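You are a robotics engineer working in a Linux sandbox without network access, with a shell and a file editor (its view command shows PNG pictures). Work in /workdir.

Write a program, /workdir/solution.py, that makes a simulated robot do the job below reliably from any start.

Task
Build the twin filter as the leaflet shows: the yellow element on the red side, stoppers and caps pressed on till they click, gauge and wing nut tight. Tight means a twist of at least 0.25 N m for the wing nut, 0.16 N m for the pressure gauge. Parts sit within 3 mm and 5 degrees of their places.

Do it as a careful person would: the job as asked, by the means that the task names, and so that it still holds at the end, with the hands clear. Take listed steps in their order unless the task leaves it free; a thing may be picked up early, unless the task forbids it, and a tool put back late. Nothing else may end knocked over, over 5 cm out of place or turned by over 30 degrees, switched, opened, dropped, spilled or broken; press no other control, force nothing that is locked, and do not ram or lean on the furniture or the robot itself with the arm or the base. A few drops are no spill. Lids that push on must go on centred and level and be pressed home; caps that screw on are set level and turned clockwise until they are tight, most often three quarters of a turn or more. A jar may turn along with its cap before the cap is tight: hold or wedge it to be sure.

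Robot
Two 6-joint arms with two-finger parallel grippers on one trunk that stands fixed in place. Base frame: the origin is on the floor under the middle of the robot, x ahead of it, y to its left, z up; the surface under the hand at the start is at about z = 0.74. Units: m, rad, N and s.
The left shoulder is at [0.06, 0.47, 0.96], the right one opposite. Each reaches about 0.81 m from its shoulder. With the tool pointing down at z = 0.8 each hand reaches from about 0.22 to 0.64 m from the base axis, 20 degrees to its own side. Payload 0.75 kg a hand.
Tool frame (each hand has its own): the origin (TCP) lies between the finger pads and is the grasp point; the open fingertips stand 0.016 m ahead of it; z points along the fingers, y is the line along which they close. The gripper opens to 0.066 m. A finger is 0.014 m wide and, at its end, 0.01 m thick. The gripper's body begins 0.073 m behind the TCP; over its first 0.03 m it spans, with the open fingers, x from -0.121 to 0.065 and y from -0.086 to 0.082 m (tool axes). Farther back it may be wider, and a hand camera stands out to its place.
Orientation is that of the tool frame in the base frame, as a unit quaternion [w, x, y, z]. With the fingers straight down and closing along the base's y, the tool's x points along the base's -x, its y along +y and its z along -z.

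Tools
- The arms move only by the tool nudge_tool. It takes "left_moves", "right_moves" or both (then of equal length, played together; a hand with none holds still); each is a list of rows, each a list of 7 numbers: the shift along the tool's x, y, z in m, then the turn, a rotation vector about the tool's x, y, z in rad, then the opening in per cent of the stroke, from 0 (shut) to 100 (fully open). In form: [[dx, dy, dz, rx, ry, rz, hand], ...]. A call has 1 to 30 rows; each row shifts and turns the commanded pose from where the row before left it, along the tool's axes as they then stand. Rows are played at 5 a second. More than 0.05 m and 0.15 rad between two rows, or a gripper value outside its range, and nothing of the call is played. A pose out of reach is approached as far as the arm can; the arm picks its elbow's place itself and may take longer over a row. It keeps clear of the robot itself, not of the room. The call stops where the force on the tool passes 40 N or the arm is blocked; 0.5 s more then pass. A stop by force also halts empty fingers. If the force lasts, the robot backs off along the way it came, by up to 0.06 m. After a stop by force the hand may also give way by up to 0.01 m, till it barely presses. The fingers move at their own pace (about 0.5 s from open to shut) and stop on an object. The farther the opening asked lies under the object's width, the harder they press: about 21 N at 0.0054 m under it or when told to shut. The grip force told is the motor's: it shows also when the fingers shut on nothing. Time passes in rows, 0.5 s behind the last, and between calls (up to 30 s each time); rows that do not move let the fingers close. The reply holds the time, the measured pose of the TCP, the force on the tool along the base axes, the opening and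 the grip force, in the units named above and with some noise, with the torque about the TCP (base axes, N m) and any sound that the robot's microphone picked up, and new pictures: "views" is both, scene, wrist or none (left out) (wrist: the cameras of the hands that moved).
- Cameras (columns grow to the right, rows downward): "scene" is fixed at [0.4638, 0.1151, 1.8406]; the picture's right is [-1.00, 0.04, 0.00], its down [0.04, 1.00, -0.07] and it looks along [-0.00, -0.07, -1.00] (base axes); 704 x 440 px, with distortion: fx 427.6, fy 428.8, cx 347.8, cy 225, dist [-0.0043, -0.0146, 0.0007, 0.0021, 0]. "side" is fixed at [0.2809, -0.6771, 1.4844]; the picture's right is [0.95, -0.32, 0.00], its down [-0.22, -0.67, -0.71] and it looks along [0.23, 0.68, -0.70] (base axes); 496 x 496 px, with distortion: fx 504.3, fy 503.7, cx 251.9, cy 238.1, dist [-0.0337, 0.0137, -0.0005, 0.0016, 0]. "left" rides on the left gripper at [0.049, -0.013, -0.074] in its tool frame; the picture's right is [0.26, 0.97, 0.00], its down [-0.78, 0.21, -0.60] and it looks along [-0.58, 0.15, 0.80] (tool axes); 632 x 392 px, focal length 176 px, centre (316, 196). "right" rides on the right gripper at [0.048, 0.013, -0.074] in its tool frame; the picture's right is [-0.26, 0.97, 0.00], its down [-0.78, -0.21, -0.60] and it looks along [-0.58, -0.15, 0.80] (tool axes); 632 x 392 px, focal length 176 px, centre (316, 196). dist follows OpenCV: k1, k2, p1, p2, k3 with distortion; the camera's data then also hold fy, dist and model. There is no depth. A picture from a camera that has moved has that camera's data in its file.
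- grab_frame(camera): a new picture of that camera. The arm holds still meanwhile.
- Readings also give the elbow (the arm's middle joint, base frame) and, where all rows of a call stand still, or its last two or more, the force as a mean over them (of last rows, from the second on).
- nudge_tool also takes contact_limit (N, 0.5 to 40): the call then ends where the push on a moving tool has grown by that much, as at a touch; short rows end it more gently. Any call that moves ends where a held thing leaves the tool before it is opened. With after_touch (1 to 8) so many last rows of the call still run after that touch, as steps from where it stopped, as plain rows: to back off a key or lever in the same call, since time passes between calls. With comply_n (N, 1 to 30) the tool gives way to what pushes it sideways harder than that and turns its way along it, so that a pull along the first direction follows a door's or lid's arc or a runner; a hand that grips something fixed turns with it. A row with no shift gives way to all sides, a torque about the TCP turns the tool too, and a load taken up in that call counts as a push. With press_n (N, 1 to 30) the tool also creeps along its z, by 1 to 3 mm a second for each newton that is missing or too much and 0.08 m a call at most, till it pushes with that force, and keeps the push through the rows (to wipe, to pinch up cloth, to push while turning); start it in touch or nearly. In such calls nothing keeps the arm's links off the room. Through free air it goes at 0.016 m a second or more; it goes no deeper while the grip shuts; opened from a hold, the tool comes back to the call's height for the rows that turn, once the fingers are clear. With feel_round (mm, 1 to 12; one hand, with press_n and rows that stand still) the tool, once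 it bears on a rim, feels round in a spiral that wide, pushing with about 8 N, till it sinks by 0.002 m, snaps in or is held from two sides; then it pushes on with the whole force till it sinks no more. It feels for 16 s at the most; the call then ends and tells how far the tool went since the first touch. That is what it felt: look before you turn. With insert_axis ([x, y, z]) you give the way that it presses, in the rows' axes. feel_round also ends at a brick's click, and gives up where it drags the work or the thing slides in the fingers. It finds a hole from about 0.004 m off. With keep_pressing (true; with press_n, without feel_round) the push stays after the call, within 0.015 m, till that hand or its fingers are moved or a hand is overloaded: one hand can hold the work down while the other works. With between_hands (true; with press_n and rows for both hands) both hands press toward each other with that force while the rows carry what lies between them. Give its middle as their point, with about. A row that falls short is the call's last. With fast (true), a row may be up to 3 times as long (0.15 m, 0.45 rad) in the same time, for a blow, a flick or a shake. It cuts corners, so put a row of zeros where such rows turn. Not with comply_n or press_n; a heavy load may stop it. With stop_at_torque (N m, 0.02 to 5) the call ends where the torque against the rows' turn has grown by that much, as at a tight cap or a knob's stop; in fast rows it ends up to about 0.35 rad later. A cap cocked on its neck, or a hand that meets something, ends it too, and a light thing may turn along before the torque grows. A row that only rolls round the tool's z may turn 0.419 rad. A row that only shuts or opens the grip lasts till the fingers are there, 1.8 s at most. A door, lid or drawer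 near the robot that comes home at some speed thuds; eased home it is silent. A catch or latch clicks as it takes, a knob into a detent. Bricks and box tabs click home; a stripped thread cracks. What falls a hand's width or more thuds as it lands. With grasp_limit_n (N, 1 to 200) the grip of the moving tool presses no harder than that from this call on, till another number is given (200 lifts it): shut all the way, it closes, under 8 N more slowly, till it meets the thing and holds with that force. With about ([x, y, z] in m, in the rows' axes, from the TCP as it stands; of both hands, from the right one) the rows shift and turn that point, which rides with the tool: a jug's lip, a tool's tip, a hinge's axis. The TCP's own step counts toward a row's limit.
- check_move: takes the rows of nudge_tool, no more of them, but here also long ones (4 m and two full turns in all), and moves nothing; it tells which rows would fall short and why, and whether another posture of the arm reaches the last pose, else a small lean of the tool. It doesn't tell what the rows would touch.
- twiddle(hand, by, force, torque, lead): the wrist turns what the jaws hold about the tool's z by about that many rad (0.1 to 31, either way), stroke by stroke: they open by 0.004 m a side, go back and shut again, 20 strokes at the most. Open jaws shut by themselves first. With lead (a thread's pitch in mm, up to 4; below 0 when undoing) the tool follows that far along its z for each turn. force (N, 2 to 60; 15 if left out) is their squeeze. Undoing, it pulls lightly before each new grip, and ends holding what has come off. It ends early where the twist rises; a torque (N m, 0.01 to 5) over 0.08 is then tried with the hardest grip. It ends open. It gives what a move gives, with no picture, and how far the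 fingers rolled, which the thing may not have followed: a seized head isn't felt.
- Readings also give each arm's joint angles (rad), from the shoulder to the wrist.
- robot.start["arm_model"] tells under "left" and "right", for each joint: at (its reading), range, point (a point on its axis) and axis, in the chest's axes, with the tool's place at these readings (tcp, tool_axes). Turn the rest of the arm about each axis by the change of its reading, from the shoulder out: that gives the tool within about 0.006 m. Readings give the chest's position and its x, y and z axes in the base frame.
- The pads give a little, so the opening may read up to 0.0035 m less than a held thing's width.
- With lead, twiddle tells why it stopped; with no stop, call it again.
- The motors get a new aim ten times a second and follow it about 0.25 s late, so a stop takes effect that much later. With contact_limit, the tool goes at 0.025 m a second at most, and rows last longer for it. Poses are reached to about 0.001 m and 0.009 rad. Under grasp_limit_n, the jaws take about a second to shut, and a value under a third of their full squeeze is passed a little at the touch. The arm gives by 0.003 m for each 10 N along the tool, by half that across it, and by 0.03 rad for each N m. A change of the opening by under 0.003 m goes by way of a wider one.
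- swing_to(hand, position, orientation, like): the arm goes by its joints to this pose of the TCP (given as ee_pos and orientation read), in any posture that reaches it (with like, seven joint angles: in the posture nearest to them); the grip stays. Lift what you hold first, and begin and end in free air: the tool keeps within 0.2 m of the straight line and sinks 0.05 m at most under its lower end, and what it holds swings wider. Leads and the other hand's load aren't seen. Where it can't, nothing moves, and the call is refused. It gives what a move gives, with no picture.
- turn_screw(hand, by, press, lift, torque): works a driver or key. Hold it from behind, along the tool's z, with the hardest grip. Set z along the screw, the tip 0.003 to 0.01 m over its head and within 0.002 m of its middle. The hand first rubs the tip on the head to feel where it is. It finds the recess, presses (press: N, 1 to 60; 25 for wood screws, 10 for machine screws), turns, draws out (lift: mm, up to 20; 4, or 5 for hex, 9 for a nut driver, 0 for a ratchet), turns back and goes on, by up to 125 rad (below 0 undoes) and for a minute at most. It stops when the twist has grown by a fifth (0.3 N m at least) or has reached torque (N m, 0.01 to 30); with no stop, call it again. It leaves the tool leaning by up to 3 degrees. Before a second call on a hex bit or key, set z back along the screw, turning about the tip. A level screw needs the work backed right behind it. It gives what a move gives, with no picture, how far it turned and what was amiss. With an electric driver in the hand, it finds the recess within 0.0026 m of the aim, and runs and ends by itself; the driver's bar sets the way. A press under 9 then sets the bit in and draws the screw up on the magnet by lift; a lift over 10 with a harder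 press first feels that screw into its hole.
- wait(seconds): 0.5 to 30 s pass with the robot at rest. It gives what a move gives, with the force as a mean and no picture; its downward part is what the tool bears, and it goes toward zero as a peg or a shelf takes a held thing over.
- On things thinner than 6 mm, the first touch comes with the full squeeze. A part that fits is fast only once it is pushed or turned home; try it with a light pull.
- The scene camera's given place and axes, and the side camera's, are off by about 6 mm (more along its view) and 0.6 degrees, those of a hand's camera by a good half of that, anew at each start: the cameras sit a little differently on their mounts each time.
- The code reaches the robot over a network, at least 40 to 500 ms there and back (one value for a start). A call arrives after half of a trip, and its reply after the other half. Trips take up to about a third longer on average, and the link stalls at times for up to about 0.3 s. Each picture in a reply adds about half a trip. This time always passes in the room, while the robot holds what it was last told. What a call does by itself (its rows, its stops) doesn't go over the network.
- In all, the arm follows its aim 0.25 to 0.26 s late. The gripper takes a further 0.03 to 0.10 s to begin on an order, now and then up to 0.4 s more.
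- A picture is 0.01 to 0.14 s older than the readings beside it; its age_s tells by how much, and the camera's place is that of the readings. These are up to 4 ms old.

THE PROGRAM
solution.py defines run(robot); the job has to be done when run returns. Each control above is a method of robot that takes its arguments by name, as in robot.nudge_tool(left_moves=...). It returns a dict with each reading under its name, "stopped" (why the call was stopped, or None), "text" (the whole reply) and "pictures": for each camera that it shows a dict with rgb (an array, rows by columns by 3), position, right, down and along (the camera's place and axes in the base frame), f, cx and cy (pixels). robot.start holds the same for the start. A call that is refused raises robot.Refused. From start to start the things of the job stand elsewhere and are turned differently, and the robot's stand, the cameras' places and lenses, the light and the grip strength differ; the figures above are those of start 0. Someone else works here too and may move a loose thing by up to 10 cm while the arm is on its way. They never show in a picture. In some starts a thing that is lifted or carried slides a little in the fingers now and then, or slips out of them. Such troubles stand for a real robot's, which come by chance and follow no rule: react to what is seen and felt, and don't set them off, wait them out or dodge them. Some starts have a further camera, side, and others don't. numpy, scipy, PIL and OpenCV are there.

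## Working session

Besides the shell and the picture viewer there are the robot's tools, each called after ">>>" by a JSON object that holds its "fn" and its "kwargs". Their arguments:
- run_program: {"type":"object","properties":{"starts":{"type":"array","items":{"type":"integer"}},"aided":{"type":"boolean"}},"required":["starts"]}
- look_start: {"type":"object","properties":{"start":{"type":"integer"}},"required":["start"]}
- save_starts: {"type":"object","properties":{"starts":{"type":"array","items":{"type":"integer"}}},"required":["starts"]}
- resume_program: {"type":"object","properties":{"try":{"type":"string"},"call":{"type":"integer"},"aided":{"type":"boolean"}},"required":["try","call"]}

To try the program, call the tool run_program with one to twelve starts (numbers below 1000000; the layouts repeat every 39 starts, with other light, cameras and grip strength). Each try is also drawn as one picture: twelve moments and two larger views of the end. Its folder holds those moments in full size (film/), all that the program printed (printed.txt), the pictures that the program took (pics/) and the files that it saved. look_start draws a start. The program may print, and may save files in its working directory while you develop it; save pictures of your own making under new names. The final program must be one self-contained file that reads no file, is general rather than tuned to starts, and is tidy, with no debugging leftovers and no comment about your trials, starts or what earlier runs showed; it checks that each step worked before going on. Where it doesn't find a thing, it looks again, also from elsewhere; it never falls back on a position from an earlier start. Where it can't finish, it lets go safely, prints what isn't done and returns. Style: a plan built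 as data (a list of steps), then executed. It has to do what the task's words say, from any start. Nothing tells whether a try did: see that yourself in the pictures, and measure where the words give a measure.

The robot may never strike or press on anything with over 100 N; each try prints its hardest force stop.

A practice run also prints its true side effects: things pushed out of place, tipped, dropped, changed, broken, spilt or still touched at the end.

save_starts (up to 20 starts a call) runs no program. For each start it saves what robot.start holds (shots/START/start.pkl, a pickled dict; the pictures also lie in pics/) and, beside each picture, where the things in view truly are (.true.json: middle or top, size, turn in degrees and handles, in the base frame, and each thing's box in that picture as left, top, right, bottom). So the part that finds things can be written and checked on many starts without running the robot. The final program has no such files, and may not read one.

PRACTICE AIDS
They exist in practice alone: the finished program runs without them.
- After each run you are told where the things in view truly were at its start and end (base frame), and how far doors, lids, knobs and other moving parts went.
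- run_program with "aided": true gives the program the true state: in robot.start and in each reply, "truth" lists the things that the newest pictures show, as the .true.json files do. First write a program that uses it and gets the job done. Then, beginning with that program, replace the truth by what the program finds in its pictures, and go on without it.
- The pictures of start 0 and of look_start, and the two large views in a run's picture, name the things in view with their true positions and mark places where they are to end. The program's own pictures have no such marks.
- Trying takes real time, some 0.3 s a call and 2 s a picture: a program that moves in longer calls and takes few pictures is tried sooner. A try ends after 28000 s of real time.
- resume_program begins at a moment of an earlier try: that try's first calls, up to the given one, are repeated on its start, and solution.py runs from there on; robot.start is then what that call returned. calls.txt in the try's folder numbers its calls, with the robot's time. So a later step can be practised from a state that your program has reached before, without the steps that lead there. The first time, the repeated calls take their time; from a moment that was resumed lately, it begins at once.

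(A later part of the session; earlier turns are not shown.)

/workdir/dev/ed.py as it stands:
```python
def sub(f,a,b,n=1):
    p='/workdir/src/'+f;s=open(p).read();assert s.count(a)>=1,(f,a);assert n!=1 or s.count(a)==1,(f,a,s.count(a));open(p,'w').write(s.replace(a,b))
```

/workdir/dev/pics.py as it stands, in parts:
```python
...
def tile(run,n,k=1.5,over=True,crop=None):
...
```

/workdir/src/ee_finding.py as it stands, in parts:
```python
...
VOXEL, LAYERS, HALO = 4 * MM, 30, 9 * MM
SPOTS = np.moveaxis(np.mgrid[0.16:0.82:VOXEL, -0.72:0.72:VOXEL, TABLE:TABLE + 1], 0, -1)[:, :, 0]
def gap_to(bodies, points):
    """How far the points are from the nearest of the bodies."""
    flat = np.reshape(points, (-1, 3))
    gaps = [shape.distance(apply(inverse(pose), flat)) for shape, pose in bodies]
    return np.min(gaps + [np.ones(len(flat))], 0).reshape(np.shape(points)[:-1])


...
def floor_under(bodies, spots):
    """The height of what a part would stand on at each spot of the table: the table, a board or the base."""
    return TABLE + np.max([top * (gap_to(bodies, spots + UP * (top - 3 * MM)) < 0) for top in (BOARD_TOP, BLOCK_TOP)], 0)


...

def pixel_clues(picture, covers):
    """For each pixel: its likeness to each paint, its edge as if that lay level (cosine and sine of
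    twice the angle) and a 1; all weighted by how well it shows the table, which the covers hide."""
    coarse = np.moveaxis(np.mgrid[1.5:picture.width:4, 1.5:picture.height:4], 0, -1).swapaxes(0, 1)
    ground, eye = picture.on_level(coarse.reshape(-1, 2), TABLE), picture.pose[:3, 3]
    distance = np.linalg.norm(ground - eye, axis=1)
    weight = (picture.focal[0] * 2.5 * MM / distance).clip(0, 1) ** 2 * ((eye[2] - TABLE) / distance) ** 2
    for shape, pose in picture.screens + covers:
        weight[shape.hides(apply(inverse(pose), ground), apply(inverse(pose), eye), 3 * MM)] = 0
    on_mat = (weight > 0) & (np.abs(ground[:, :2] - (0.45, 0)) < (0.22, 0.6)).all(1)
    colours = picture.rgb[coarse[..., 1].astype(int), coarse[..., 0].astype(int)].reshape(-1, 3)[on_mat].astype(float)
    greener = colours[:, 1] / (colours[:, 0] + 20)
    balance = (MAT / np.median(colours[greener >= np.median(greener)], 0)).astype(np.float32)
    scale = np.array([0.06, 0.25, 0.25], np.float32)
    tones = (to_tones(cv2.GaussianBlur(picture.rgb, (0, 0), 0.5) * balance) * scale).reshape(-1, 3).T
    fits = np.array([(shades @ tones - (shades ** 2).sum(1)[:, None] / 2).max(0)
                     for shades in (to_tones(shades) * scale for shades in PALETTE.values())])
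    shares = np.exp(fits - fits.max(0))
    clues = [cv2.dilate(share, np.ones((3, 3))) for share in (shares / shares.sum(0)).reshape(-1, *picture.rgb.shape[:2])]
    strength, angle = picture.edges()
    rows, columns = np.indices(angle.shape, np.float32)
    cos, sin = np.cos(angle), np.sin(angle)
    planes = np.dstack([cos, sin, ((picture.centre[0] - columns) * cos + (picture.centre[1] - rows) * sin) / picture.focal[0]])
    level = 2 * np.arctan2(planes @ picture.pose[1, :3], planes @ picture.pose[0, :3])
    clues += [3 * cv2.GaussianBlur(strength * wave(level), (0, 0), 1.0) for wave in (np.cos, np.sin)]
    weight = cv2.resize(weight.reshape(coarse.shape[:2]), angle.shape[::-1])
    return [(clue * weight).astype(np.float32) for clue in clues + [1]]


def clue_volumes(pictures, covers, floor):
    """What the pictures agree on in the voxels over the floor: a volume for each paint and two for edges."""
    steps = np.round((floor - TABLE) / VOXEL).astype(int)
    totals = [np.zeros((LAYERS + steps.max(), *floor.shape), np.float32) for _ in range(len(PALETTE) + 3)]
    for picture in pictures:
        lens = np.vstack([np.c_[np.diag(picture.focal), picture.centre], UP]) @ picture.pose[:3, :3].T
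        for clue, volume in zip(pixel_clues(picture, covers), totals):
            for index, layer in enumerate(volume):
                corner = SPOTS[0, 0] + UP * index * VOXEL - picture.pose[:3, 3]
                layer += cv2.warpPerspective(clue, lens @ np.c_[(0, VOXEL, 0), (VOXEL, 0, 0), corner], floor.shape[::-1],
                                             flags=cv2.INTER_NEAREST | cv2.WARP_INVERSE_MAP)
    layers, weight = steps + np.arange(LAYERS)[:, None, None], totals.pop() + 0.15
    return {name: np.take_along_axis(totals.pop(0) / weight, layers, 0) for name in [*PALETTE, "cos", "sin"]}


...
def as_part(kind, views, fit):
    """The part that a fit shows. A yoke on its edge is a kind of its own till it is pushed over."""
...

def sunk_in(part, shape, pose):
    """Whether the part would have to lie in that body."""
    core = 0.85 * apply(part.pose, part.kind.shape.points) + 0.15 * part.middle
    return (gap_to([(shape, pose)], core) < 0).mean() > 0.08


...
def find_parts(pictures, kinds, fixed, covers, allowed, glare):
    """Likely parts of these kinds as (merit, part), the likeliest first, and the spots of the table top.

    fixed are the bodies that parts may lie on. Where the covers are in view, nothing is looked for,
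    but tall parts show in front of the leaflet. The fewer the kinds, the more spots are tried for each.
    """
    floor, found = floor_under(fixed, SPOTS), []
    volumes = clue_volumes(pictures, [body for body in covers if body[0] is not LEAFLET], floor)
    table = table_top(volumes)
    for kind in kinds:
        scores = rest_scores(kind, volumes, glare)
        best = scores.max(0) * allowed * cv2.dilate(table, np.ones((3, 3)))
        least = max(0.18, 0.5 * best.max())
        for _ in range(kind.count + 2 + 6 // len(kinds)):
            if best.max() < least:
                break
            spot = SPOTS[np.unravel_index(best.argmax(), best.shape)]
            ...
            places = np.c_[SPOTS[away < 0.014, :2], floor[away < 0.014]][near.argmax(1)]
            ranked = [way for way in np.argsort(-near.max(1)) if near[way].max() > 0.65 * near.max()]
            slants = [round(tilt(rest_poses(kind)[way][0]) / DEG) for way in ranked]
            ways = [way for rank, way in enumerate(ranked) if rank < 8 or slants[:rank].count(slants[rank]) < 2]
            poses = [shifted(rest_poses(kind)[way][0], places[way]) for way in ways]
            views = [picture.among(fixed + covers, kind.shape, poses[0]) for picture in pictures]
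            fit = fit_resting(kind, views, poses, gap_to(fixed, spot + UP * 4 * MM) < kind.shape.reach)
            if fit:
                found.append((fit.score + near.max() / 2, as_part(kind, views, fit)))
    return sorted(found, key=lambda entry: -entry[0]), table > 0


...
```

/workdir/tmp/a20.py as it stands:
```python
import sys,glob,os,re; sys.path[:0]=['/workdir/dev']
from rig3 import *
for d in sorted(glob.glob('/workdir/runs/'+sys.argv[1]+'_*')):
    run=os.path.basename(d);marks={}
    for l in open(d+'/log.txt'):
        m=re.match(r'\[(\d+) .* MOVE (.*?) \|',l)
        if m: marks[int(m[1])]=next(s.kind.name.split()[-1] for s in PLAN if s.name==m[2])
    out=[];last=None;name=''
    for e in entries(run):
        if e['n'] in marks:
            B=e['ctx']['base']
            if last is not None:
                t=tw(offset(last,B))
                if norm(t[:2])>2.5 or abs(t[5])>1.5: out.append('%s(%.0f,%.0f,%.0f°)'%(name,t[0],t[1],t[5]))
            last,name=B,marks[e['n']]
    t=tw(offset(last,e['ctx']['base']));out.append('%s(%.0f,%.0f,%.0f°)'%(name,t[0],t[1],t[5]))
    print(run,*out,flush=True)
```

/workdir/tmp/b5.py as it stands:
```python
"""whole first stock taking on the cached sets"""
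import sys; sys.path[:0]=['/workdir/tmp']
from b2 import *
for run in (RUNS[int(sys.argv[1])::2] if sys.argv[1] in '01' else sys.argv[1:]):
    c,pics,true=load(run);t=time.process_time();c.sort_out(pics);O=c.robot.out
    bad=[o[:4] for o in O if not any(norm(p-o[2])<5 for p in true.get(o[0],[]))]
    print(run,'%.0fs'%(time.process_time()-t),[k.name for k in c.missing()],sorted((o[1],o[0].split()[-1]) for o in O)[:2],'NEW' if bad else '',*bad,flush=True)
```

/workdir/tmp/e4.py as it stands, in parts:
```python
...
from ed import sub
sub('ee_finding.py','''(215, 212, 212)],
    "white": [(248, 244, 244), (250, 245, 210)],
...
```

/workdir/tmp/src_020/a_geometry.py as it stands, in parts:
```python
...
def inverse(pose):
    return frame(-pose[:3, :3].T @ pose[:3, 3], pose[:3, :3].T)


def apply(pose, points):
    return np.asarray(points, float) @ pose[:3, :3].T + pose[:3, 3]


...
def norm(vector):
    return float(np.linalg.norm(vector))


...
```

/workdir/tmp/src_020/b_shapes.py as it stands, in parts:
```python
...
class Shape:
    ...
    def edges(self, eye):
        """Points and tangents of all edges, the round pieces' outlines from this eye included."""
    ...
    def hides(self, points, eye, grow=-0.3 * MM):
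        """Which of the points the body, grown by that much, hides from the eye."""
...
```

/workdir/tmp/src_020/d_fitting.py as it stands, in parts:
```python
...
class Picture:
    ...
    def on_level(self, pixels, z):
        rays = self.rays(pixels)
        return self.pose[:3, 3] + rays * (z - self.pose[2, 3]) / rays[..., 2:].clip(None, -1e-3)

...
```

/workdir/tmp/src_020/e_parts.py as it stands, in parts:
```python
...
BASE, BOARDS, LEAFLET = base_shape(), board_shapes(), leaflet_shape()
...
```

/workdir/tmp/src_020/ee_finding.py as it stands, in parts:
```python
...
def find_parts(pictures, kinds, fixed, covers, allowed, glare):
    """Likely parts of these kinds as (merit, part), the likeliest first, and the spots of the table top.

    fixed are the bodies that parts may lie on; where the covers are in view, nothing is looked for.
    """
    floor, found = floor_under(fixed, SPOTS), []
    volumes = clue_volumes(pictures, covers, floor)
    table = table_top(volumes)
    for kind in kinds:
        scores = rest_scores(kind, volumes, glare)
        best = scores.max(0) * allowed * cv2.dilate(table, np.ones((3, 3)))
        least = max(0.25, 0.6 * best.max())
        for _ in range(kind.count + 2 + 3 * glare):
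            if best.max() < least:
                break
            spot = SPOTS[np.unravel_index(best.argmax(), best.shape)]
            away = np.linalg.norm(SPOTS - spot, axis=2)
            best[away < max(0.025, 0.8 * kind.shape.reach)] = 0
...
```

```bash
cd /workdir/dev; python - <<'E'
from ed import sub
sub('ee_finding.py','''def pixel_clues(picture, covers):
    """For each pixel: its likeness to each paint, its edge as if that lay level (cosine and sine of
    twice the angle) and a 1; all weighted by how well it shows the table, which the covers hide."""
    coarse = np.moveaxis(np.mgrid[1.5:picture.width:4, 1.5:picture.height:4], 0, -1).swapaxes(0, 1)
    ground, eye = picture.on_level(coarse.reshape(-1, 2), TABLE), picture.pose[:3, 3]
    distance = np.linalg.norm(ground - eye, axis=1)
    weight = (picture.focal[0] * 2.5 * MM / distance).clip(0, 1) ** 2 * ((eye[2] - TABLE) / distance) ** 2
    for shape, pose in picture.screens + covers:
        weight[shape.hides(apply(inverse(pose), ground), apply(inverse(pose), eye), 3 * MM)] = 0
    on_mat = (weight > 0) & (np.abs(ground[:, :2] - (0.45, 0)) < (0.22, 0.6)).all(1)
''','''def pixel_clues(picture, covers):
    """For each pixel: its likeness to each paint, its edge as if that lay level (cosine and sine of
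    twice the angle) and a 1. With them come two weights, for how well it shows low and tall things:
    the covers hide both, but tall things show in front of the leaflet."""
    coarse = np.moveaxis(np.mgrid[1.5:picture.width:4, 1.5:picture.height:4], 0, -1).swapaxes(0, 1)
    ground, eye = picture.on_level(coarse.reshape(-1, 2), TABLE), picture.pose[:3, 3]
    distance = np.linalg.norm(ground - eye, axis=1)
    weights = np.tile((picture.focal[0] * 2.5 * MM / distance).clip(0, 1) ** 2 * ((eye[2] - TABLE) / distance) ** 2, (2, 1))
    for shape, pose in picture.screens + covers:
        weights[:1 if shape is LEAFLET else 2, shape.hides(apply(inverse(pose), ground), apply(inverse(pose), eye), 3 * MM)] = 0
    on_mat = (weights[0] > 0) & (np.abs(ground[:, :2] - (0.45, 0)) < (0.22, 0.6)).all(1)
''')
sub('ee_finding.py','''    weight = cv2.resize(weight.reshape(coarse.shape[:2]), angle.shape[::-1])
    return [(clue * weight).astype(np.float32) for clue in clues + [1]]
''','''    return clues + [1], [cv2.resize(weight.reshape(coarse.shape[:2]), angle.shape[::-1]) for weight in weights]
''')
sub('ee_finding.py','''        for clue, volume in zip(pixel_clues(picture, covers), totals):
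            for index, layer in enumerate(volume):
                corner = SPOTS[0, 0] + UP * index * VOXEL - picture.pose[:3, 3]
                layer += cv2.warpPerspective(clue, lens @ np.c_[(0, VOXEL, 0), (VOXEL, 0, 0), corner], floor.shape[::-1],
                                             flags=cv2.INTER_NEAREST | cv2.WARP_INVERSE_MAP)
''','''        clues, weights = pixel_clues(picture, covers)
        for clue, volume in zip(clues, totals):
            low, tall = ((clue * weight).astype(np.float32) for weight in weights)
            for index, layer in enumerate(volume):
                warp = lens @ np.c_[(0, VOXEL, 0), (VOXEL, 0, 0), SPOTS[0, 0] + UP * index * VOXEL - picture.pose[:3, 3]]
                layer += cv2.warpPerspective(low if index * VOXEL < 0.065 else tall, warp, floor.shape[::-1],
                                             flags=cv2.INTER_NEAREST | cv2.WARP_INVERSE_MAP)
''')
sub('ee_finding.py','''    fixed are the bodies that parts may lie on. Where the covers are in view, nothing is looked for,
    but tall parts show in front of the leaflet. The fewer the kinds, the more spots are tried for each.
    """
    floor, found = floor_under(fixed, SPOTS), []
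    volumes = clue_volumes(pictures, [body for body in covers if body[0] is not LEAFLET], floor)
''','''    fixed are the bodies that parts may lie on; where the covers are in view, nothing is looked for.
    The fewer the kinds, the more spots are tried for each. A fit counts for less where little of it
    is in view, or where it is sunk in a fixed body and so may have found that body's edges.
    """
    floor, found = floor_under(fixed, SPOTS), []
    volumes = clue_volumes(pictures, covers, floor)
''')
sub('ee_finding.py','''                found.append((fit.score + near.max() / 2, as_part(kind, views, fit)))
''','''                part, shown = as_part(kind, views, fit), min(1.0, fit.count / len(kind.shape.points))
                found.append((fit.score * math.sqrt(shown) + near.max() / 2 - 0.4 * sunk_share(part, fixed), part))
''')
sub('ee_finding.py','''def sunk_in(part, shape, pose):
    """Whether the part would have to lie in that body."""
    core = 0.85 * apply(part.pose, part.kind.shape.points) + 0.15 * part.middle
    return (gap_to([(shape, pose)], core) < 0).mean() > 0.08
''','''def sunk_share(part, bodies):
    return (gap_to(bodies, 0.85 * apply(part.pose, part.kind.shape.points) + 0.15 * part.middle) < 0).mean()


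def sunk_in(part, shape, pose):
    """Whether the part would have to lie in that body."""
    return sunk_share(part, [(shape, pose)]) > 0.08
''')
E
sed -i "s/^FIXED={/FIXED={'019_start19':{'polished tube':[(503,349,797),(638,-51,797)]},/" ../tmp/b2.py
(python ../tmp/b5.py 0 > ../tmp/o0.txt & python ../tmp/b5.py 1 > ../tmp/o1.txt; wait) > /dev/null 2>&1 &
sleep 1; cat ../src/f_space.py ../src/h_grasps.py
```

```text
from ee_finding import *  #dev


# ---------------------------------------------------------------- free space

PLATFORM = Shape(slabs=[(box(-400, 185, -610, 610), 770, 834)], pitch=200)
FINGER_BALLS = ((13.8, 2.0, 2.2, 1.5, 6.5), (9, 3.1, 2.8, 0, 7.2), (4, 4.4, 3.5, -1, 7.6), (-2, 5.9, 4.4, -2, 8),
                (-9, 7.5, 5.5, -3.5, 8.5), (-18, 9.7, 7.2, -5.5, 9), (-29, 13, 9.5, -8, 10), (-41, 17, 12, -11, 17),
                (-52, 17.5, 13, -12, 19), (-64, 17.5, 13, -11, 11))
JOINT_SWEEP = np.array([0.6, 0.6, 0.5, 0.25, 0.3, 0.2])


@lru_cache(None)
def hand_balls(side, opening_mm):
    """The hand as balls (x, y, z, radius) in the tool frame, those of the fingers first."""
    balls = [(x, sign * (opening_mm / 2 + y), z, radius) for z, y, radius, x0, x1 in FINGER_BALLS
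             for x in np.linspace(x0, x1, 3) for sign in (-1, 1)]
    balls += [(x, y, -90, 21) for x in (-7, 7) for y in range(-72, 73, 24)]
    balls += [(x, y, -88, 21) for x in (-16, 16) for y in (-14, 14)]
    lens = -13 if side == "left" else 13
    balls += [(53, lens, -82, 21), (35, lens, -92, 18), (-50, 0, -117, 24), (-93, 0, -125, 40)]
    balls += [(-3, 0, -122, 37), (0, 0, -160, 37), (0, 0, -200, 40)]
    return np.array(balls, float) * MM


def to_segment(points, start, end):
    """Distances of points (n, m, 3) from segments (n, 3)."""
    way, apart = (end - start)[:, None], points - start[:, None]
    share = ((apart * way).sum(2) / (way * way).sum(2)).clip(0, 1)
    return np.linalg.norm(apart - share[..., None] * way, axis=2)


class Space:
    """What the arm has to keep clear of: the table, the robot itself and the given bodies.

    other holds the links of the other arm; near the ends of a route no more than the gap close is asked for.
    """

    FAR = 0.04

    def __init__(self, arm, other, bodies):
        self.arm, self.other, self.close = arm, other, self.FAR
        self.bodies = [(shape, inverse(pose), apply(pose, shape.middle)) for shape, pose in bodies]
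        self.bodies.append((PLATFORM, np.eye(4), PLATFORM.middle))

    def clearance(self, joints, opening, load=None):
        """The least gap for each joint vector; load is what the hand holds, as balls in the tool frame."""
        balls = hand_balls(self.arm.side, round(opening / MM))
        balls = balls if load is None else np.vstack([load, balls])
        elbow, wrist, tool, _ = self.arm.linkage.links(joints)
        shoulder = np.broadcast_to(self.arm.linkage.shoulder, elbow.shape)
        hand = balls[:, :3] @ tool[:, :3, :3].transpose(0, 2, 1) + tool[:, None, :3, 3]
        outer, sizes = hand[:, :-3], balls[:-3, 3]
        limbs = ((elbow, wrist, 0.022), (shoulder, elbow, 0.04), (shoulder - UP * 0.12, shoulder, 0.075))
        gaps = 3 * np.min([(to_segment(outer, start, end) - sizes - radius).min(1) for start, end, radius in limbs], 0)
        forearm = wrist[:, None] + np.linspace(0.15, 1, 6)[:, None] * (elbow - wrist)[:, None]
        points, radii = np.concatenate([hand, forearm], 1), np.r_[balls[:, 3], [0.042] * 6]
        for start, end, radius in ((self.other[0], self.other[1], 0.06), (self.other[1], self.other[2][:, :3, 3], 0.14)):
            gaps = np.minimum(gaps, (to_segment(points[:, -13:], start, end) - radii[-13:] - radius).min(1))
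        each = (points[..., 2] - TABLE - radii).clip(None, self.FAR).ravel()
        flat, radii = points.reshape(-1, 3), np.tile(radii, len(points))
        squares = (flat * flat).sum(1)
        for shape, back, middle in self.bodies:
            near = np.flatnonzero(squares - 2 * flat @ middle + middle @ middle < (shape.reach + radii + each) ** 2)
            if len(near):
                each[near] = np.minimum(each[near], shape.distance(apply(back, flat[near])) - radii[near])
        return np.minimum(gaps, each.reshape(len(points), -1).min(1))

    @staticmethod
    def between(start, end, pitch):
        """Joint waypoints after start up to end, about pitch apart at the hand."""
        count = math.ceil(max(norm((end - start) * JOINT_SWEEP) / pitch, 1e-6))
        return start + (end - start) * np.arange(1, count + 1)[:, None] / count

    def passable(self, path, ends, opening, load, margin):
        """Whether the path keeps the margin; near its ends it may come as close as these do."""
        tools = self.arm.linkage.forward(np.vstack([ends, path]))[:, :3, 3]
        away = np.linalg.norm(tools[2:, None] - tools[:2], axis=2)
        at_ends = (self.clearance(ends, opening, load) - 1.5 * MM).clip(None, self.close)
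        needed = (at_ends + away * margin / 0.12).min(1).clip(None, margin)
        return all((self.clearance(path[part], opening, load) >= needed[part]).all()
                   for part in (slice(None, None, 4), slice(None)))

    def route(self, goal, opening, load=None):
        """Joint waypoints from where the arm stands to the goal, round whatever is in the way."""
        start, rng = self.arm.joints, np.random.default_rng(0)
        ends = np.array([start, goal])
        line = self.arm.line(self.arm.linkage.forward(goal))
        smooth = np.abs(np.diff(np.vstack([start, line, goal]), axis=0)).max() < 0.25
        if smooth and self.arm.room(line).min() > -0.03 and self.passable(line, ends, opening, load, 0.022):
            return line[::-3][::-1]
        stops = []
        for pose in self.arm.linkage.forward(ends):
            ways = [UP * 0.04, UP * 0.1, UP * 0.18, -0.05 * pose[:3, 2], UP * 0.05 - 0.1 * pose[:3, 2]]
            ways += list(UP * 0.1 + rng.normal(size=(6, 3)) * 0.05)
            stops += [self.arm.solve(shifted(pose, way)) for way in ways]
        for share in np.tile((0.0, 0.5, 1.0), 8):
            stops.append(start + share * (goal - start) - (0, rng.uniform(0, 0.9), 0, 0, 0, 0)
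                         + rng.normal(size=6) * (0.1, 0.05, 0.3, 0.2, 0.3, 0.3))
        stops = np.array(stops)
        stops = stops[self.arm.room(stops) > 0]
        gaps = self.clearance(stops, opening, load)
        for margin in (0.022, 0.012, 0.005):
            path = self.search(np.vstack([ends, stops[gaps > margin / 2]]), opening, load, margin)
            if path is not None:
                return path
        raise Trouble(f"the {self.arm.side} arm finds no free way")

    def search(self, stops, opening, load, margin):
        """The shortest chain of stops from the first to the second that keeps the margin."""
        costs, checked = np.linalg.norm((stops[:, None] - stops) * JOINT_SWEEP, axis=2) + 0.05, set()
        for _ in range(250):
            total, towards_goal = dijkstra(costs, indices=1, return_predecessors=True)
            if not np.isfinite(total[0]):
                break
            order = [0]
            while order[-1] != 1:
                order.append(towards_goal[order[-1]])
            legs = list(zip(order, order[1:]))
            for a, b in [leg for leg in legs if leg not in checked]:
                if not self.passable(self.between(stops[a], stops[b], 0.012), stops[:2], opening, load, margin):
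                    costs[a, b] = costs[b, a] = np.inf
                    break
                checked.add((a, b))
            else:
                return np.vstack([self.between(stops[a], stops[b], 0.04) for a, b in legs])
        return None
from g_calibration import *  #dev


# ---------------------------------------------------------------- choosing grasps

PAD = np.array([3.7, 0.0, 10.6]) * MM
TIP_CORNERS = np.array([[-4.2, 0, 5.2], [4.8, 0, 5.2]]) * MM
LEANS = np.arange(-180, 180, 10) * DEG
AZIMUTHS = np.arange(0, 360, 15) * DEG
FINGERTIP = np.array([3.7, 0.0, 16.0]) * MM
GAPE, RAKE = 13 * MM, 50 * MM


@lru_cache(None)
def grasp_table(kind):
    """Tool poses in the part's frame, by grip, lean and azimuth, and each grip's width and cost."""
    table = []
    for grip in kind.grips:
        azimuths = AZIMUTHS if kind.round else grip.azimuth + np.array([0, math.pi])
        axes = pointing(azimuths, LEANS[:, None])
        below = (-axes[..., 2, :] @ TIP_CORNERS.T).max(-1).clip(4.2 * MM)
        pads = turns(2, azimuths)[..., 0] * grip.along * MM + (grip.tips * MM + below)[..., None] * UP
        table.append(frames(pads - axes @ PAD, axes))
    return np.array(table)


@lru_cache(None)
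def approach_table(kind):
    """The grasp table, with the hand tipped sideways for the grips that ask for it."""
    table = []
    for grip, tools in zip(kind.grips, grasp_table(kind)):
        axes = tools[..., :3, :3]
        tipping = Rotation.from_rotvec(np.cross(UP, axes[..., 1]).reshape(-1, 3) * grip.cant).as_matrix()
        tipped = tipping.reshape(axes.shape) @ axes
        table.append(frames(tools[..., :3, 3] + (axes - tipped) @ PAD, tipped))
    return np.array(table)


def levelled(kind, pose):
    """The same resting part, right way up if it is reversible; its y is level if it is round, a lying nut's wings too."""
    if kind.reversible and pose[2, 2] < 0:
        pose = upended(kind.shape, pose)
    if kind.round and tilt(pose) > 1 * DEG:
        pose = pose @ frame(axes=rot_z(heading(pose[2, :2])))
    if kind is NUT and abs(pose[2, 0]) < 0.35 * abs(pose[2, 1]):
        pose = pose @ frame(axes=rot_z(-math.atan(pose[2, 0] / pose[2, 1])))
    return pose


def load_balls(kind, held):
    """A held part as balls in the tool frame."""
    points = kind.shape.points[::max(1, len(kind.shape.points) // 50)]
    return np.c_[apply(held, points), np.full(len(points), 3 * MM)]


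def rate_stands(space, tools, opening, rises, berth=1.2, short=0.2):
    """What it costs to have the tool at each pose and at these heights over it.

    Poses out of reach or in collision cost infinitely much; tight or awkward ones cost more, and so
    do those that the hand has to stay over by up to short mm.
    """
    arm, shape = space.arm, tools.shape[:-2]
    tools, costs = tools.reshape(-1, 4, 4), np.full(int(np.prod(shape)), np.inf)
    poses = np.repeat(tools[None], len(rises) + 1, 0)
    poses[1:, :, 2, 3] += np.array(rises)[:, None]
    joints = arm.solve(poses)
    room = arm.room(joints).min(0)
    good = np.flatnonzero((room > 0) & (tools[:, 2, 2] < 0.05) & (np.abs(np.diff(joints, axis=0)).max((0, 2)) < 1))
    if len(good):
        depths = -space.clearance(joints[0, good], opening) / MM
        good, depths = good[depths < short], depths[depths < short].clip(0)
    if len(good):
        gaps = space.clearance(joints[1:, good].reshape(-1, 6), opening).reshape(len(rises), -1).min(0)
        end = joints[0, good]
        awkward = (0.6 * np.arccos(-tools[good, 2, 2]) + 0.25 * end[:, 3] ** 2 + 0.03 * end[:, 5] ** 2
                   + 1.5 * np.exp(-room[good] / 0.12) + 1.5 * np.exp(-(end[:, 4] - JOINT_LOW[4]) / 0.2))
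        costs[good] = np.where(gaps > berth * MM, awkward + 8 * np.exp(-gaps / (2.2 * MM)) + 1.5 * depths, np.inf)
    return costs.reshape(shape)


def gape(grip):
    return min(STROKE, grip.width * MM + GAPE)


def rate_picks(space, kind, pose):
    """The cost of each grasp of the table on a part that rests at this pose."""
    costs = []
    for grip, tools in zip(kind.grips, approach_table(kind)):
        top = (kind.height - grip.tips + 20) * MM
        costs.append(grip.cost + rate_stands(space, pose @ tools, gape(grip), (5 * MM, top / 2, top), short=3))
    return np.array(costs)


def rate_placings(space, kind, seat, hand_in_part, width, mouth, slack=2 * MM, berth=1.2):
    """Tool poses that hold a part on its seat, by how it is turned about its own axis, and their costs."""
    spins = AZIMUTHS if kind.round or (kind is NUT and tilt(seat) < 0.3) else np.array([0, math.pi])
    tools = seat @ frames(np.zeros(3), turns(2, spins)) @ hand_in_part[..., None, :, :]
    top = mouth + 12 * MM
    raised = frames(tools[..., :3, 3] + UP * slack, tools[..., :3, :3])
    rises = np.linspace(5 * MM, top, math.ceil(top / 0.03) + 1)
    return tools, rate_stands(space, raised, min(STROKE, width + 8 * MM), rises, berth)


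def rate_fittings(space, step, base, hand_in_part, width, slack=2 * MM):
    """The placings of a step and their costs; swaying needs a steep tool, screwing room to turn it."""
    seat, mouth = base @ step.seat, step.mouths[0] * MM
    tools, costs = rate_placings(space, step.kind, seat, hand_in_part, width, mouth, slack, step.berth)
    costs += step.sways * 8 * (tools[..., 2, 2] + math.cos(35 * DEG)).clip(0)
    return tools, costs + (1.2 * (math.pi - stroke_runs(space.arm, tools, costs)) if step.way == "screw" else 0.0)


def stroke_runs(arm, tools, costs):
    """For each spin, how far the tool can go on clockwise from there, half a turn at most."""
    joints = arm.solve(tools)
    linked = np.isfinite(costs + np.roll(costs, 1, -1)) & (np.abs(joints - np.roll(joints, 1, -2)).max(-1) < 0.6)
    steps = np.array([np.roll(linked, step, -1) for step in range(len(AZIMUTHS) // 2)])
    return np.cumprod(steps, 0).sum(0) * AZIMUTHS[1]
```

```bash
cd /workdir/dev; python ../tmp/a20.py 021; python ../tmp/a20.py 018; cat scr.py; python scr.py 021_start57 gauge | head -50
```

```text
021_start102 gauge(-3,-13,-3°) element(-1,-3,-0°) nut(0,0,-0°)
021_start146 gauge(-5,-1,1°) nut(-4,12,1°)
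021_start41 gauge(-10,6,-2°) nut(-1,1,0°)
021_start57 gauge(-8,-30,-4°) cap(-0,-4,-1°) nut(-7,-7,1°)
021_start71 ring(-2,-4,-1°) nut(-1,1,0°)
021_start72 gauge(-13,-20,-6°) nut(-1,0,-0°)
021_start73 gauge(-5,2,-1°) nut(-1,-1,-0°)
021_start75 gauge(-6,-6,1°) nut(-5,-6,-1°)
021_start77 gauge(-1,-8,2°) cap(3,-0,0°) nut(0,-0,-0°)
021_start87 cap(1,-3,0°) ring(3,2,0°) nut(0,1,-0°)
018_start107 gauge(-3,-2,1°) nut(0,0,0°)
018_start40 gauge(-6,5,-2°) ring(2,-4,0°) nut(-0,-4,-1°)
018_start42 nut(-1,1,-0°)
018_start43 gauge(-1,-13,-4°) nut(-1,-1,0°)
018_start45 gauge(0,0,0°)
018_start49 gauge(-14,8,-4°) nut(-0,0,-0°)
018_start50 gauge(3,7,-2°) nut(-7,-5,-3°)
018_start52 nut(-0,-0,-0°)
018_start53 gauge(-5,-4,1°) cap(-3,-1,-2°) nut(-0,-1,-0°)
018_start78 gauge(-14,25,-16°) cap(-2,2,-0°) tube(1,-3,1°) lid(-3,4,-1°) nut(0,-1,0°)
"""condensed screwing log"""
import sys,re
run,key=sys.argv[1:3];on=False;cur='';out=[]
for l in open(f'/workdir/runs/{run}/log.txt'):
    if 'MOVE' in l or 'DONE' in l: on=key in l
    if key=='nut' and 'DONE lay the yoke' in l: on=True
    if not on or l[0]!="[": continue
    n=l.split()[0][1:]
    if ' next ' in l: out.append(cur);cur=n+' '+' '.join(l.split()[3:]).replace('run','r').replace('lean','l').replace('turned','T')
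    elif m:=re.search(r'turn (\d+) tq (\S+)',l): cur+=' %d'%round(float(m[2])*100)
    elif m:=re.search(r' part (\S+) \[(.*)\] h (\S+)',l): cur+=f' |s{m[1]} yaw{m[2].split()[-1]} h{m[3]}'
    elif m:=re.search(r' base (\S+) \d+ \[(.*)\]',l):
        v=m[2].split()
        if 'T' in cur: cur+=f' b({v[0]},{v[1]},{v[5]})'
    elif m:=re.search(r'gripped (\S+)',l): cur+=f' g{m[1]}:'
    elif 'TROUBLE' in l or 'TEXT' in l: cur+=' !!'+l.split(' ',3)[3][:60].strip()
out.append(cur);print('\n'.join(out[slice(*map(int,sys.argv[3:5]))] if sys.argv[3:] else out))
 g38.3: 9 5 5
88 right 40 cost -1.3 l 30 |s0.75 yaw0. h3.4 g38.5: 16 18 14
101 right 40 cost -1.4 l 30 |s0.75 yaw-0. h3.1 g38.3: 13 17 15
113 right 40 cost -1.5 l 20 |s0.80 yaw-0. h2.8 g38.6: 5 1
124 right 40 cost -1.4 l 30 |s0.84 yaw-0. h2.6 g38.5: 13 7 4
137 right 40 cost -1.5 l 20 |s0.83 yaw0. h2.4 g38.4: 10 11 3 3 5 5
152 right 40 cost -1.6 l 40 |s0.87 yaw-0. h2.3 g38.8: 12 13 15
164 right 40 cost -1.5 l 40 |s0.85 yaw-0. h2.1 g38.7: 16 8 11 12 12 20 15 17
182 right 40 cost -1.4 l 40 |s0.84 yaw-0. h1.8 g38.4: 12 12 13 10 15 15 16 7
199 right 40 cost -1.4 l 40 |s0.85 yaw0. h1.6 g38.4: 13 8 14 9 17 14 12 15
216 right 40 cost -1.4 l 50 |s0.83 yaw0. h1.3 g38.6: 18 13 14 11 12 12 14 12 9
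235 right 40 cost -1.3 l 30 |s0.85 yaw-0. h0.8 g38.4: 9 7 12 11 11 7 4
252 right 40 cost -1.4 l 20 |s0.85 yaw-0. h0.5 g38.3: 7 2 5 6 -1 1
268 right 40 cost -1.6 l 40 |s0.80 yaw-0. h0.5 g38.2: 14 14 13 13 15 13 12
284 right 40 cost -1.4 l 30 |s0.82 yaw-0. h0.2 g38.5: 13 12 14 12 7 8 1
300 right 40 cost -1.7 l 40 |s0.85 yaw-0. h0.0 g38.1: 23 31 35 95 90
314 right 40 cost -11.5 l 40 |s0.84 yaw-0. h-0.1 g38.6: 53 55
```

```bash
cd /workdir/dev; for r in 021_start57 018_start78; do awk '/MOVE screw in/{on=1} /DONE screw in/{on=0} on && (/ base /||/ next /||/at grasp/)' ../runs/$r/log.txt | sed -E 's/^\[([0-9]+) [0-9]+s\] +/\1 /; s/ +/ /g' | tail -n +4 | paste - - - | cut -c1-200; done; sed -n '/^\[16[4-9]/,/^\[182/p' ../runs/021_start57/log.txt | cut -c1-120
```

```text
73 base 0.64 539 [-0.7 -0.4 -0.9 -0. 0.1 0.1]	75 base 0.64 521 [ 0.4 0.3 -0.1 -0. -0.1 -0. ]	77 base 0.64 531 [ 0.7 -0.5 -0.5 -0. -0. -0.1]
79 base 0.64 526 [-0.9 0.3 -0.8 -0. -0. 0.1]	88 next right 40 cost -1.3 lean 30	92 base 0.66 521 [ 0.5 -1.1 -0.4 -0.1 0. -0.2]
94 at grasp 0 [ 0. -1. -0.9 -0.3 -0.2 -0. ] 	101 next right 40 cost -1.4 lean 30	104 base 0.66 517 [ 0.7 0. -0.4 -0.1 0. 0. ]
106 at grasp 0 [-0.6 -0.4 -0.5 -0.3 0.1 0.1] 	113 next right 40 cost -1.5 lean 20	116 base 0.63 493 [-1.1 0.5 -0.9 -0. -0. 0.1]
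118 at grasp 0 [ 1.6 1.4 0.3 -0.1 -0.1 -0. ] 	124 next right 40 cost -1.4 lean 30	127 base 0.64 537 [ 0. -0.8 -1.2 -0.1 -0. -0.2]
130 at grasp 0 [-0.3 0.8 0. 0.1 0. 0. ] 	137 next right 40 cost -1.5 lean 20	140 base 0.64 461 [ 0. -0.2 -0.8 -0.1 -0. -0.1]
142 at grasp 0 [ 0.6 1.1 0. 0.1 -0. 0.1] 	152 next right 40 cost -1.6 lean 40	155 base 0.63 554 [-0.7 -0. -0.9 -0. 0. -0.1]
157 at grasp 0 [-0.1 0.4 -0.1 0. -0. 0. ] 	164 next right 40 cost -1.5 lean 40	167 base 0.63 562 [-0.7 -2.5 -0.7 -0. -0. -0.1]
170 at grasp 1.5 [-0.6 0.7 -1.3 -0. -0.1 0.1] 	182 next right 40 cost -1.4 lean 40	185 base 0.62 565 [-1.7 -2.2 -0.6 -0. 0. -0.3]
187 at grasp 0 [ 1.7 -0.3 -1. 0. -0.2 -0.3] 	199 next right 40 cost -1.4 lean 40	202 base 0.61 569 [-0.9 -5.1 -0.3 -0.1 0. -0.2]
204 at grasp 0 [ 0.1 -1. -0.5 0.1 -0. 0.1] 	216 next right 40 cost -1.4 lean 50	219 base 0.61 535 [ 0.2 -1. -0.9 -0. 0.1 -0.1]
222 at grasp 0 [-0.6 0.1 -2. -0.2 0.1 0.3] 	235 next right 40 cost -1.3 lean 30	238 base 0.65 544 [-0.1 0.6 -0.1 0. 0. 0.1]
241 at grasp 1.5 [ 1.3 1.4 1.9 -0. -0.1 -0.3] 	252 next right 40 cost -1.4 lean 20	255 base 0.63 476 [-0.2 -2.9 -0.8 -0. -0. -0.4]
258 at grasp 1.5 [ 0.5 1.4 -1.6 0.2 -0.1 0.2] 	268 next right 40 cost -1.6 lean 40	271 base 0.61 556 [-1.1 -0.9 -1. -0. 0. 0. ]
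273 at grasp 0 [-1.3 1.3 -0. 0.3 -0. -0.1] 	284 next right 40 cost -1.4 lean 30	287 base 0.62 560 [-1.3 -7.7 -1. -0.1 0. -0.2]
289 at grasp 0 [ 2.8 1. -0.1 0.1 -0.2 0. ] 	300 next right 40 cost -1.7 lean 40	303 base 0.62 554 [-0. -2. -0.4 0. 0. -0.2]
305 at grasp 0 [-0.2 0.3 0.4 0. -0. -0.3] 	314 next right 40 cost -11.5 lean 40	317 base 0.62 572 [-0.8 -5.8 0. 0. -0. -2.3]
319 at grasp 0 [-1. -0.2 -1.2 0.2 0.1 0.1] 		
80 base 0.66 521 [ 0.1 -0.2 0.3 -0. -0.1 -0. ]	89 next right 40 cost -11.7 lean 30	92 base 0.65 508 [-1.6 1.7 -0.2 -0.1 -0. -1.3]
94 at grasp 0 [-0.4 1.1 0.8 -0.2 -0.1 0. ] 	101 next right 40 cost -11.8 lean 30	104 base 0.66 509 [-0.9 2.2 0.1 -0.1 -0. -1.7]
106 at grasp 0 [-1.3 -0.3 -1.1 -0.2 0.1 0. ] 	113 next right 40 cost -1.8 lean 30	116 base 0.63 516 [ 0.2 1.8 0.7 -0.1 0. -0.5]
118 at grasp 0 [-1.5 -0.5 -2.4 -0.4 0.3 -0.2] 	133 next right 40 cost -11.8 lean 30	136 base 0.63 505 [-1.9 2.9 -0.1 -0. -0. -1.2]
139 at grasp 1.5 [-1.9 -0.5 -4.8 -0.1 0.2 -0.1] 	154 next right 40 cost -11.9 lean 30	157 base 0.63 516 [-2.1 4.3 0.7 -0.1 0. -1.9]
159 at grasp 0 [ 0. 0.5 0.1 0.1 -0.1 0.1] 	174 next right 40 cost -12.0 lean 30	177 base 0.64 512 [-0.9 1.7 -0.1 -0.1 0.1 -1.2]
179 at grasp 0 [-0.7 0.9 0.2 -0.1 0.1 -0.2] 	194 next right 40 cost -12.0 lean 30	197 base 0.65 518 [-1.4 1.4 0.4 -0.1 0. -2.3]
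201 at grasp 3 [-0.6 -0.2 -2.5 0. 0.2 0.2] 	216 next right 40 cost -12.1 lean 30	219 base 0.64 514 [-0.6 1.5 0.4 -0.1 -0. -1.5]
221 at grasp 0 [ 0.1 0.3 -0.1 -0.1 0.1 0.2] 	236 next right 40 cost -12.2 lean 30	239 base 0.64 516 [-2.6 3.6 0.9 -0.1 -0. -2.4]
241 at grasp 0 [-2.3 -1.4 -4.3 -0.3 0. 0.2] 	256 next right 40 cost -12.2 lean 30	259 base 0.65 504 [-1.5 4.1 0.4 -0. 0. -1.9]
261 at grasp 0 [-0.2 -0.1 -0.4 -0.2 -0. -0. ] 	276 next right 40 cost -11.9 lean 30	279 base 0.66 544 [-1.1 -0.8 0.4 -0.1 0.1 -0.3]
282 at grasp 1.5 [ 0. -0.7 -1.7 -0.1 0.3 -0. ] 		
[164 378s]   next right 40 cost -1.5 lean 40
[167 384s]   base 0.63 562 [-0.7 -2.5 -0.7 -0.  -0.  -0.1]
[167 384s]   part 0.85 [-0.1  0.1 -0.7 -0.  -0.1 -0. ] h 2.1
[170 388s]   at grasp 1.5 [-0.6  0.7 -1.3 -0.  -0.1  0.1] 
[172 390s]   gripped 38.7 force 25.9
[173 392s]     turn 10 tq 0.16 [ 1.1 -0.3  1.1] tilt 1.6 F [ 9. 13. -0.] op 38.8 
[174 393s]     turn 20 tq 0.08 [1.5 0.1 1.8] tilt 1.6 F [10. 14. -1.] op 38.8 
[175 395s]     turn 30 tq 0.11 [ 1.2 -1.3  0.5] tilt 1.3 F [10. 12. -1.] op 38.8 
[176 396s]     turn 40 tq 0.12 [ 1.3 -1.2  0.8] tilt 1.2 F [ 9. 10. -1.] op 38.8 
[177 398s]     turn 50 tq 0.12 [ 1.8 -2.1  0.8] tilt 0.9 F [ 9. 12. -2.] op 38.8 
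[178 399s]     turn 60 tq 0.20 [ 1.4 -2.4  1.1] tilt 0.9 F [ 8.  9. -2.] op 38.8 
[179 400s]     turn 70 tq 0.15 [ 0.8 -2.6  1. ] tilt 0.7 F [ 6. 11. -4.] op 38.8 
[180 402s]     turn 75 tq 0.17 [ 1.4 -2.1  1.2] tilt 0.7 F [ 5.  9. -4.] op 38.8 
[182 404s]   next right 40 cost -1.4 lean 40
```

```bash
cd /workdir/dev; sleep 420; sort ../tmp/o0.txt ../tmp/o1.txt; grep -h "at grasp" ../runs/021_start72/log.txt | awk '{gsub(/[][]/," "); if ($8>3.5) print}'
```

```text
018_start107 46s [] [('0.82', 'nut'), ('0.91', 'tube')] 
018_start40 49s [] [('0.83', 'nut'), ('0.89', 'tube')] 
018_start42 56s [] [('0.76', 'nut'), ('0.78', 'tube')] 
018_start43 55s [] [('0.85', 'nut'), ('0.88', 'tube')] 
018_start45 52s [] [('0.85', 'tube'), ('0.87', 'tube')] 
018_start49 46s [] [('0.84', 'nut'), ('0.91', 'tube')] 
018_start50 51s [] [('0.83', 'tube'), ('0.84', 'tube')] 
018_start52 45s [] [('0.79', 'tube'), ('0.82', 'tube')] 
018_start53 62s [] [('0.84', 'tube'), ('0.89', 'tube')] 
018_start78 49s [] [('0.81', 'tube'), ('0.82', 'nut')] 
019_start15 46s [] [('0.83', 'tube'), ('0.87', 'tube')] 
019_start17 51s [] [('0.85', 'nut'), ('0.85', 'tube')] 
019_start19 46s [] [('0.71', 'tube'), ('0.76', 'tube')] 
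019_start20 55s [] [('0.78', 'nut'), ('0.80', 'tube')] 
019_start21 43s [] [('0.75', 'tube'), ('0.76', 'nut')] 
019_start22 40s [] [('0.87', 'tube'), ('0.90', 'tube')] 
019_start25 45s [] [('0.83', 'tube'), ('0.86', 'nut')] 
 1176 2284s    at grasp 3   0.   1.2  9.3  0.4 -0.2  0.4  
```

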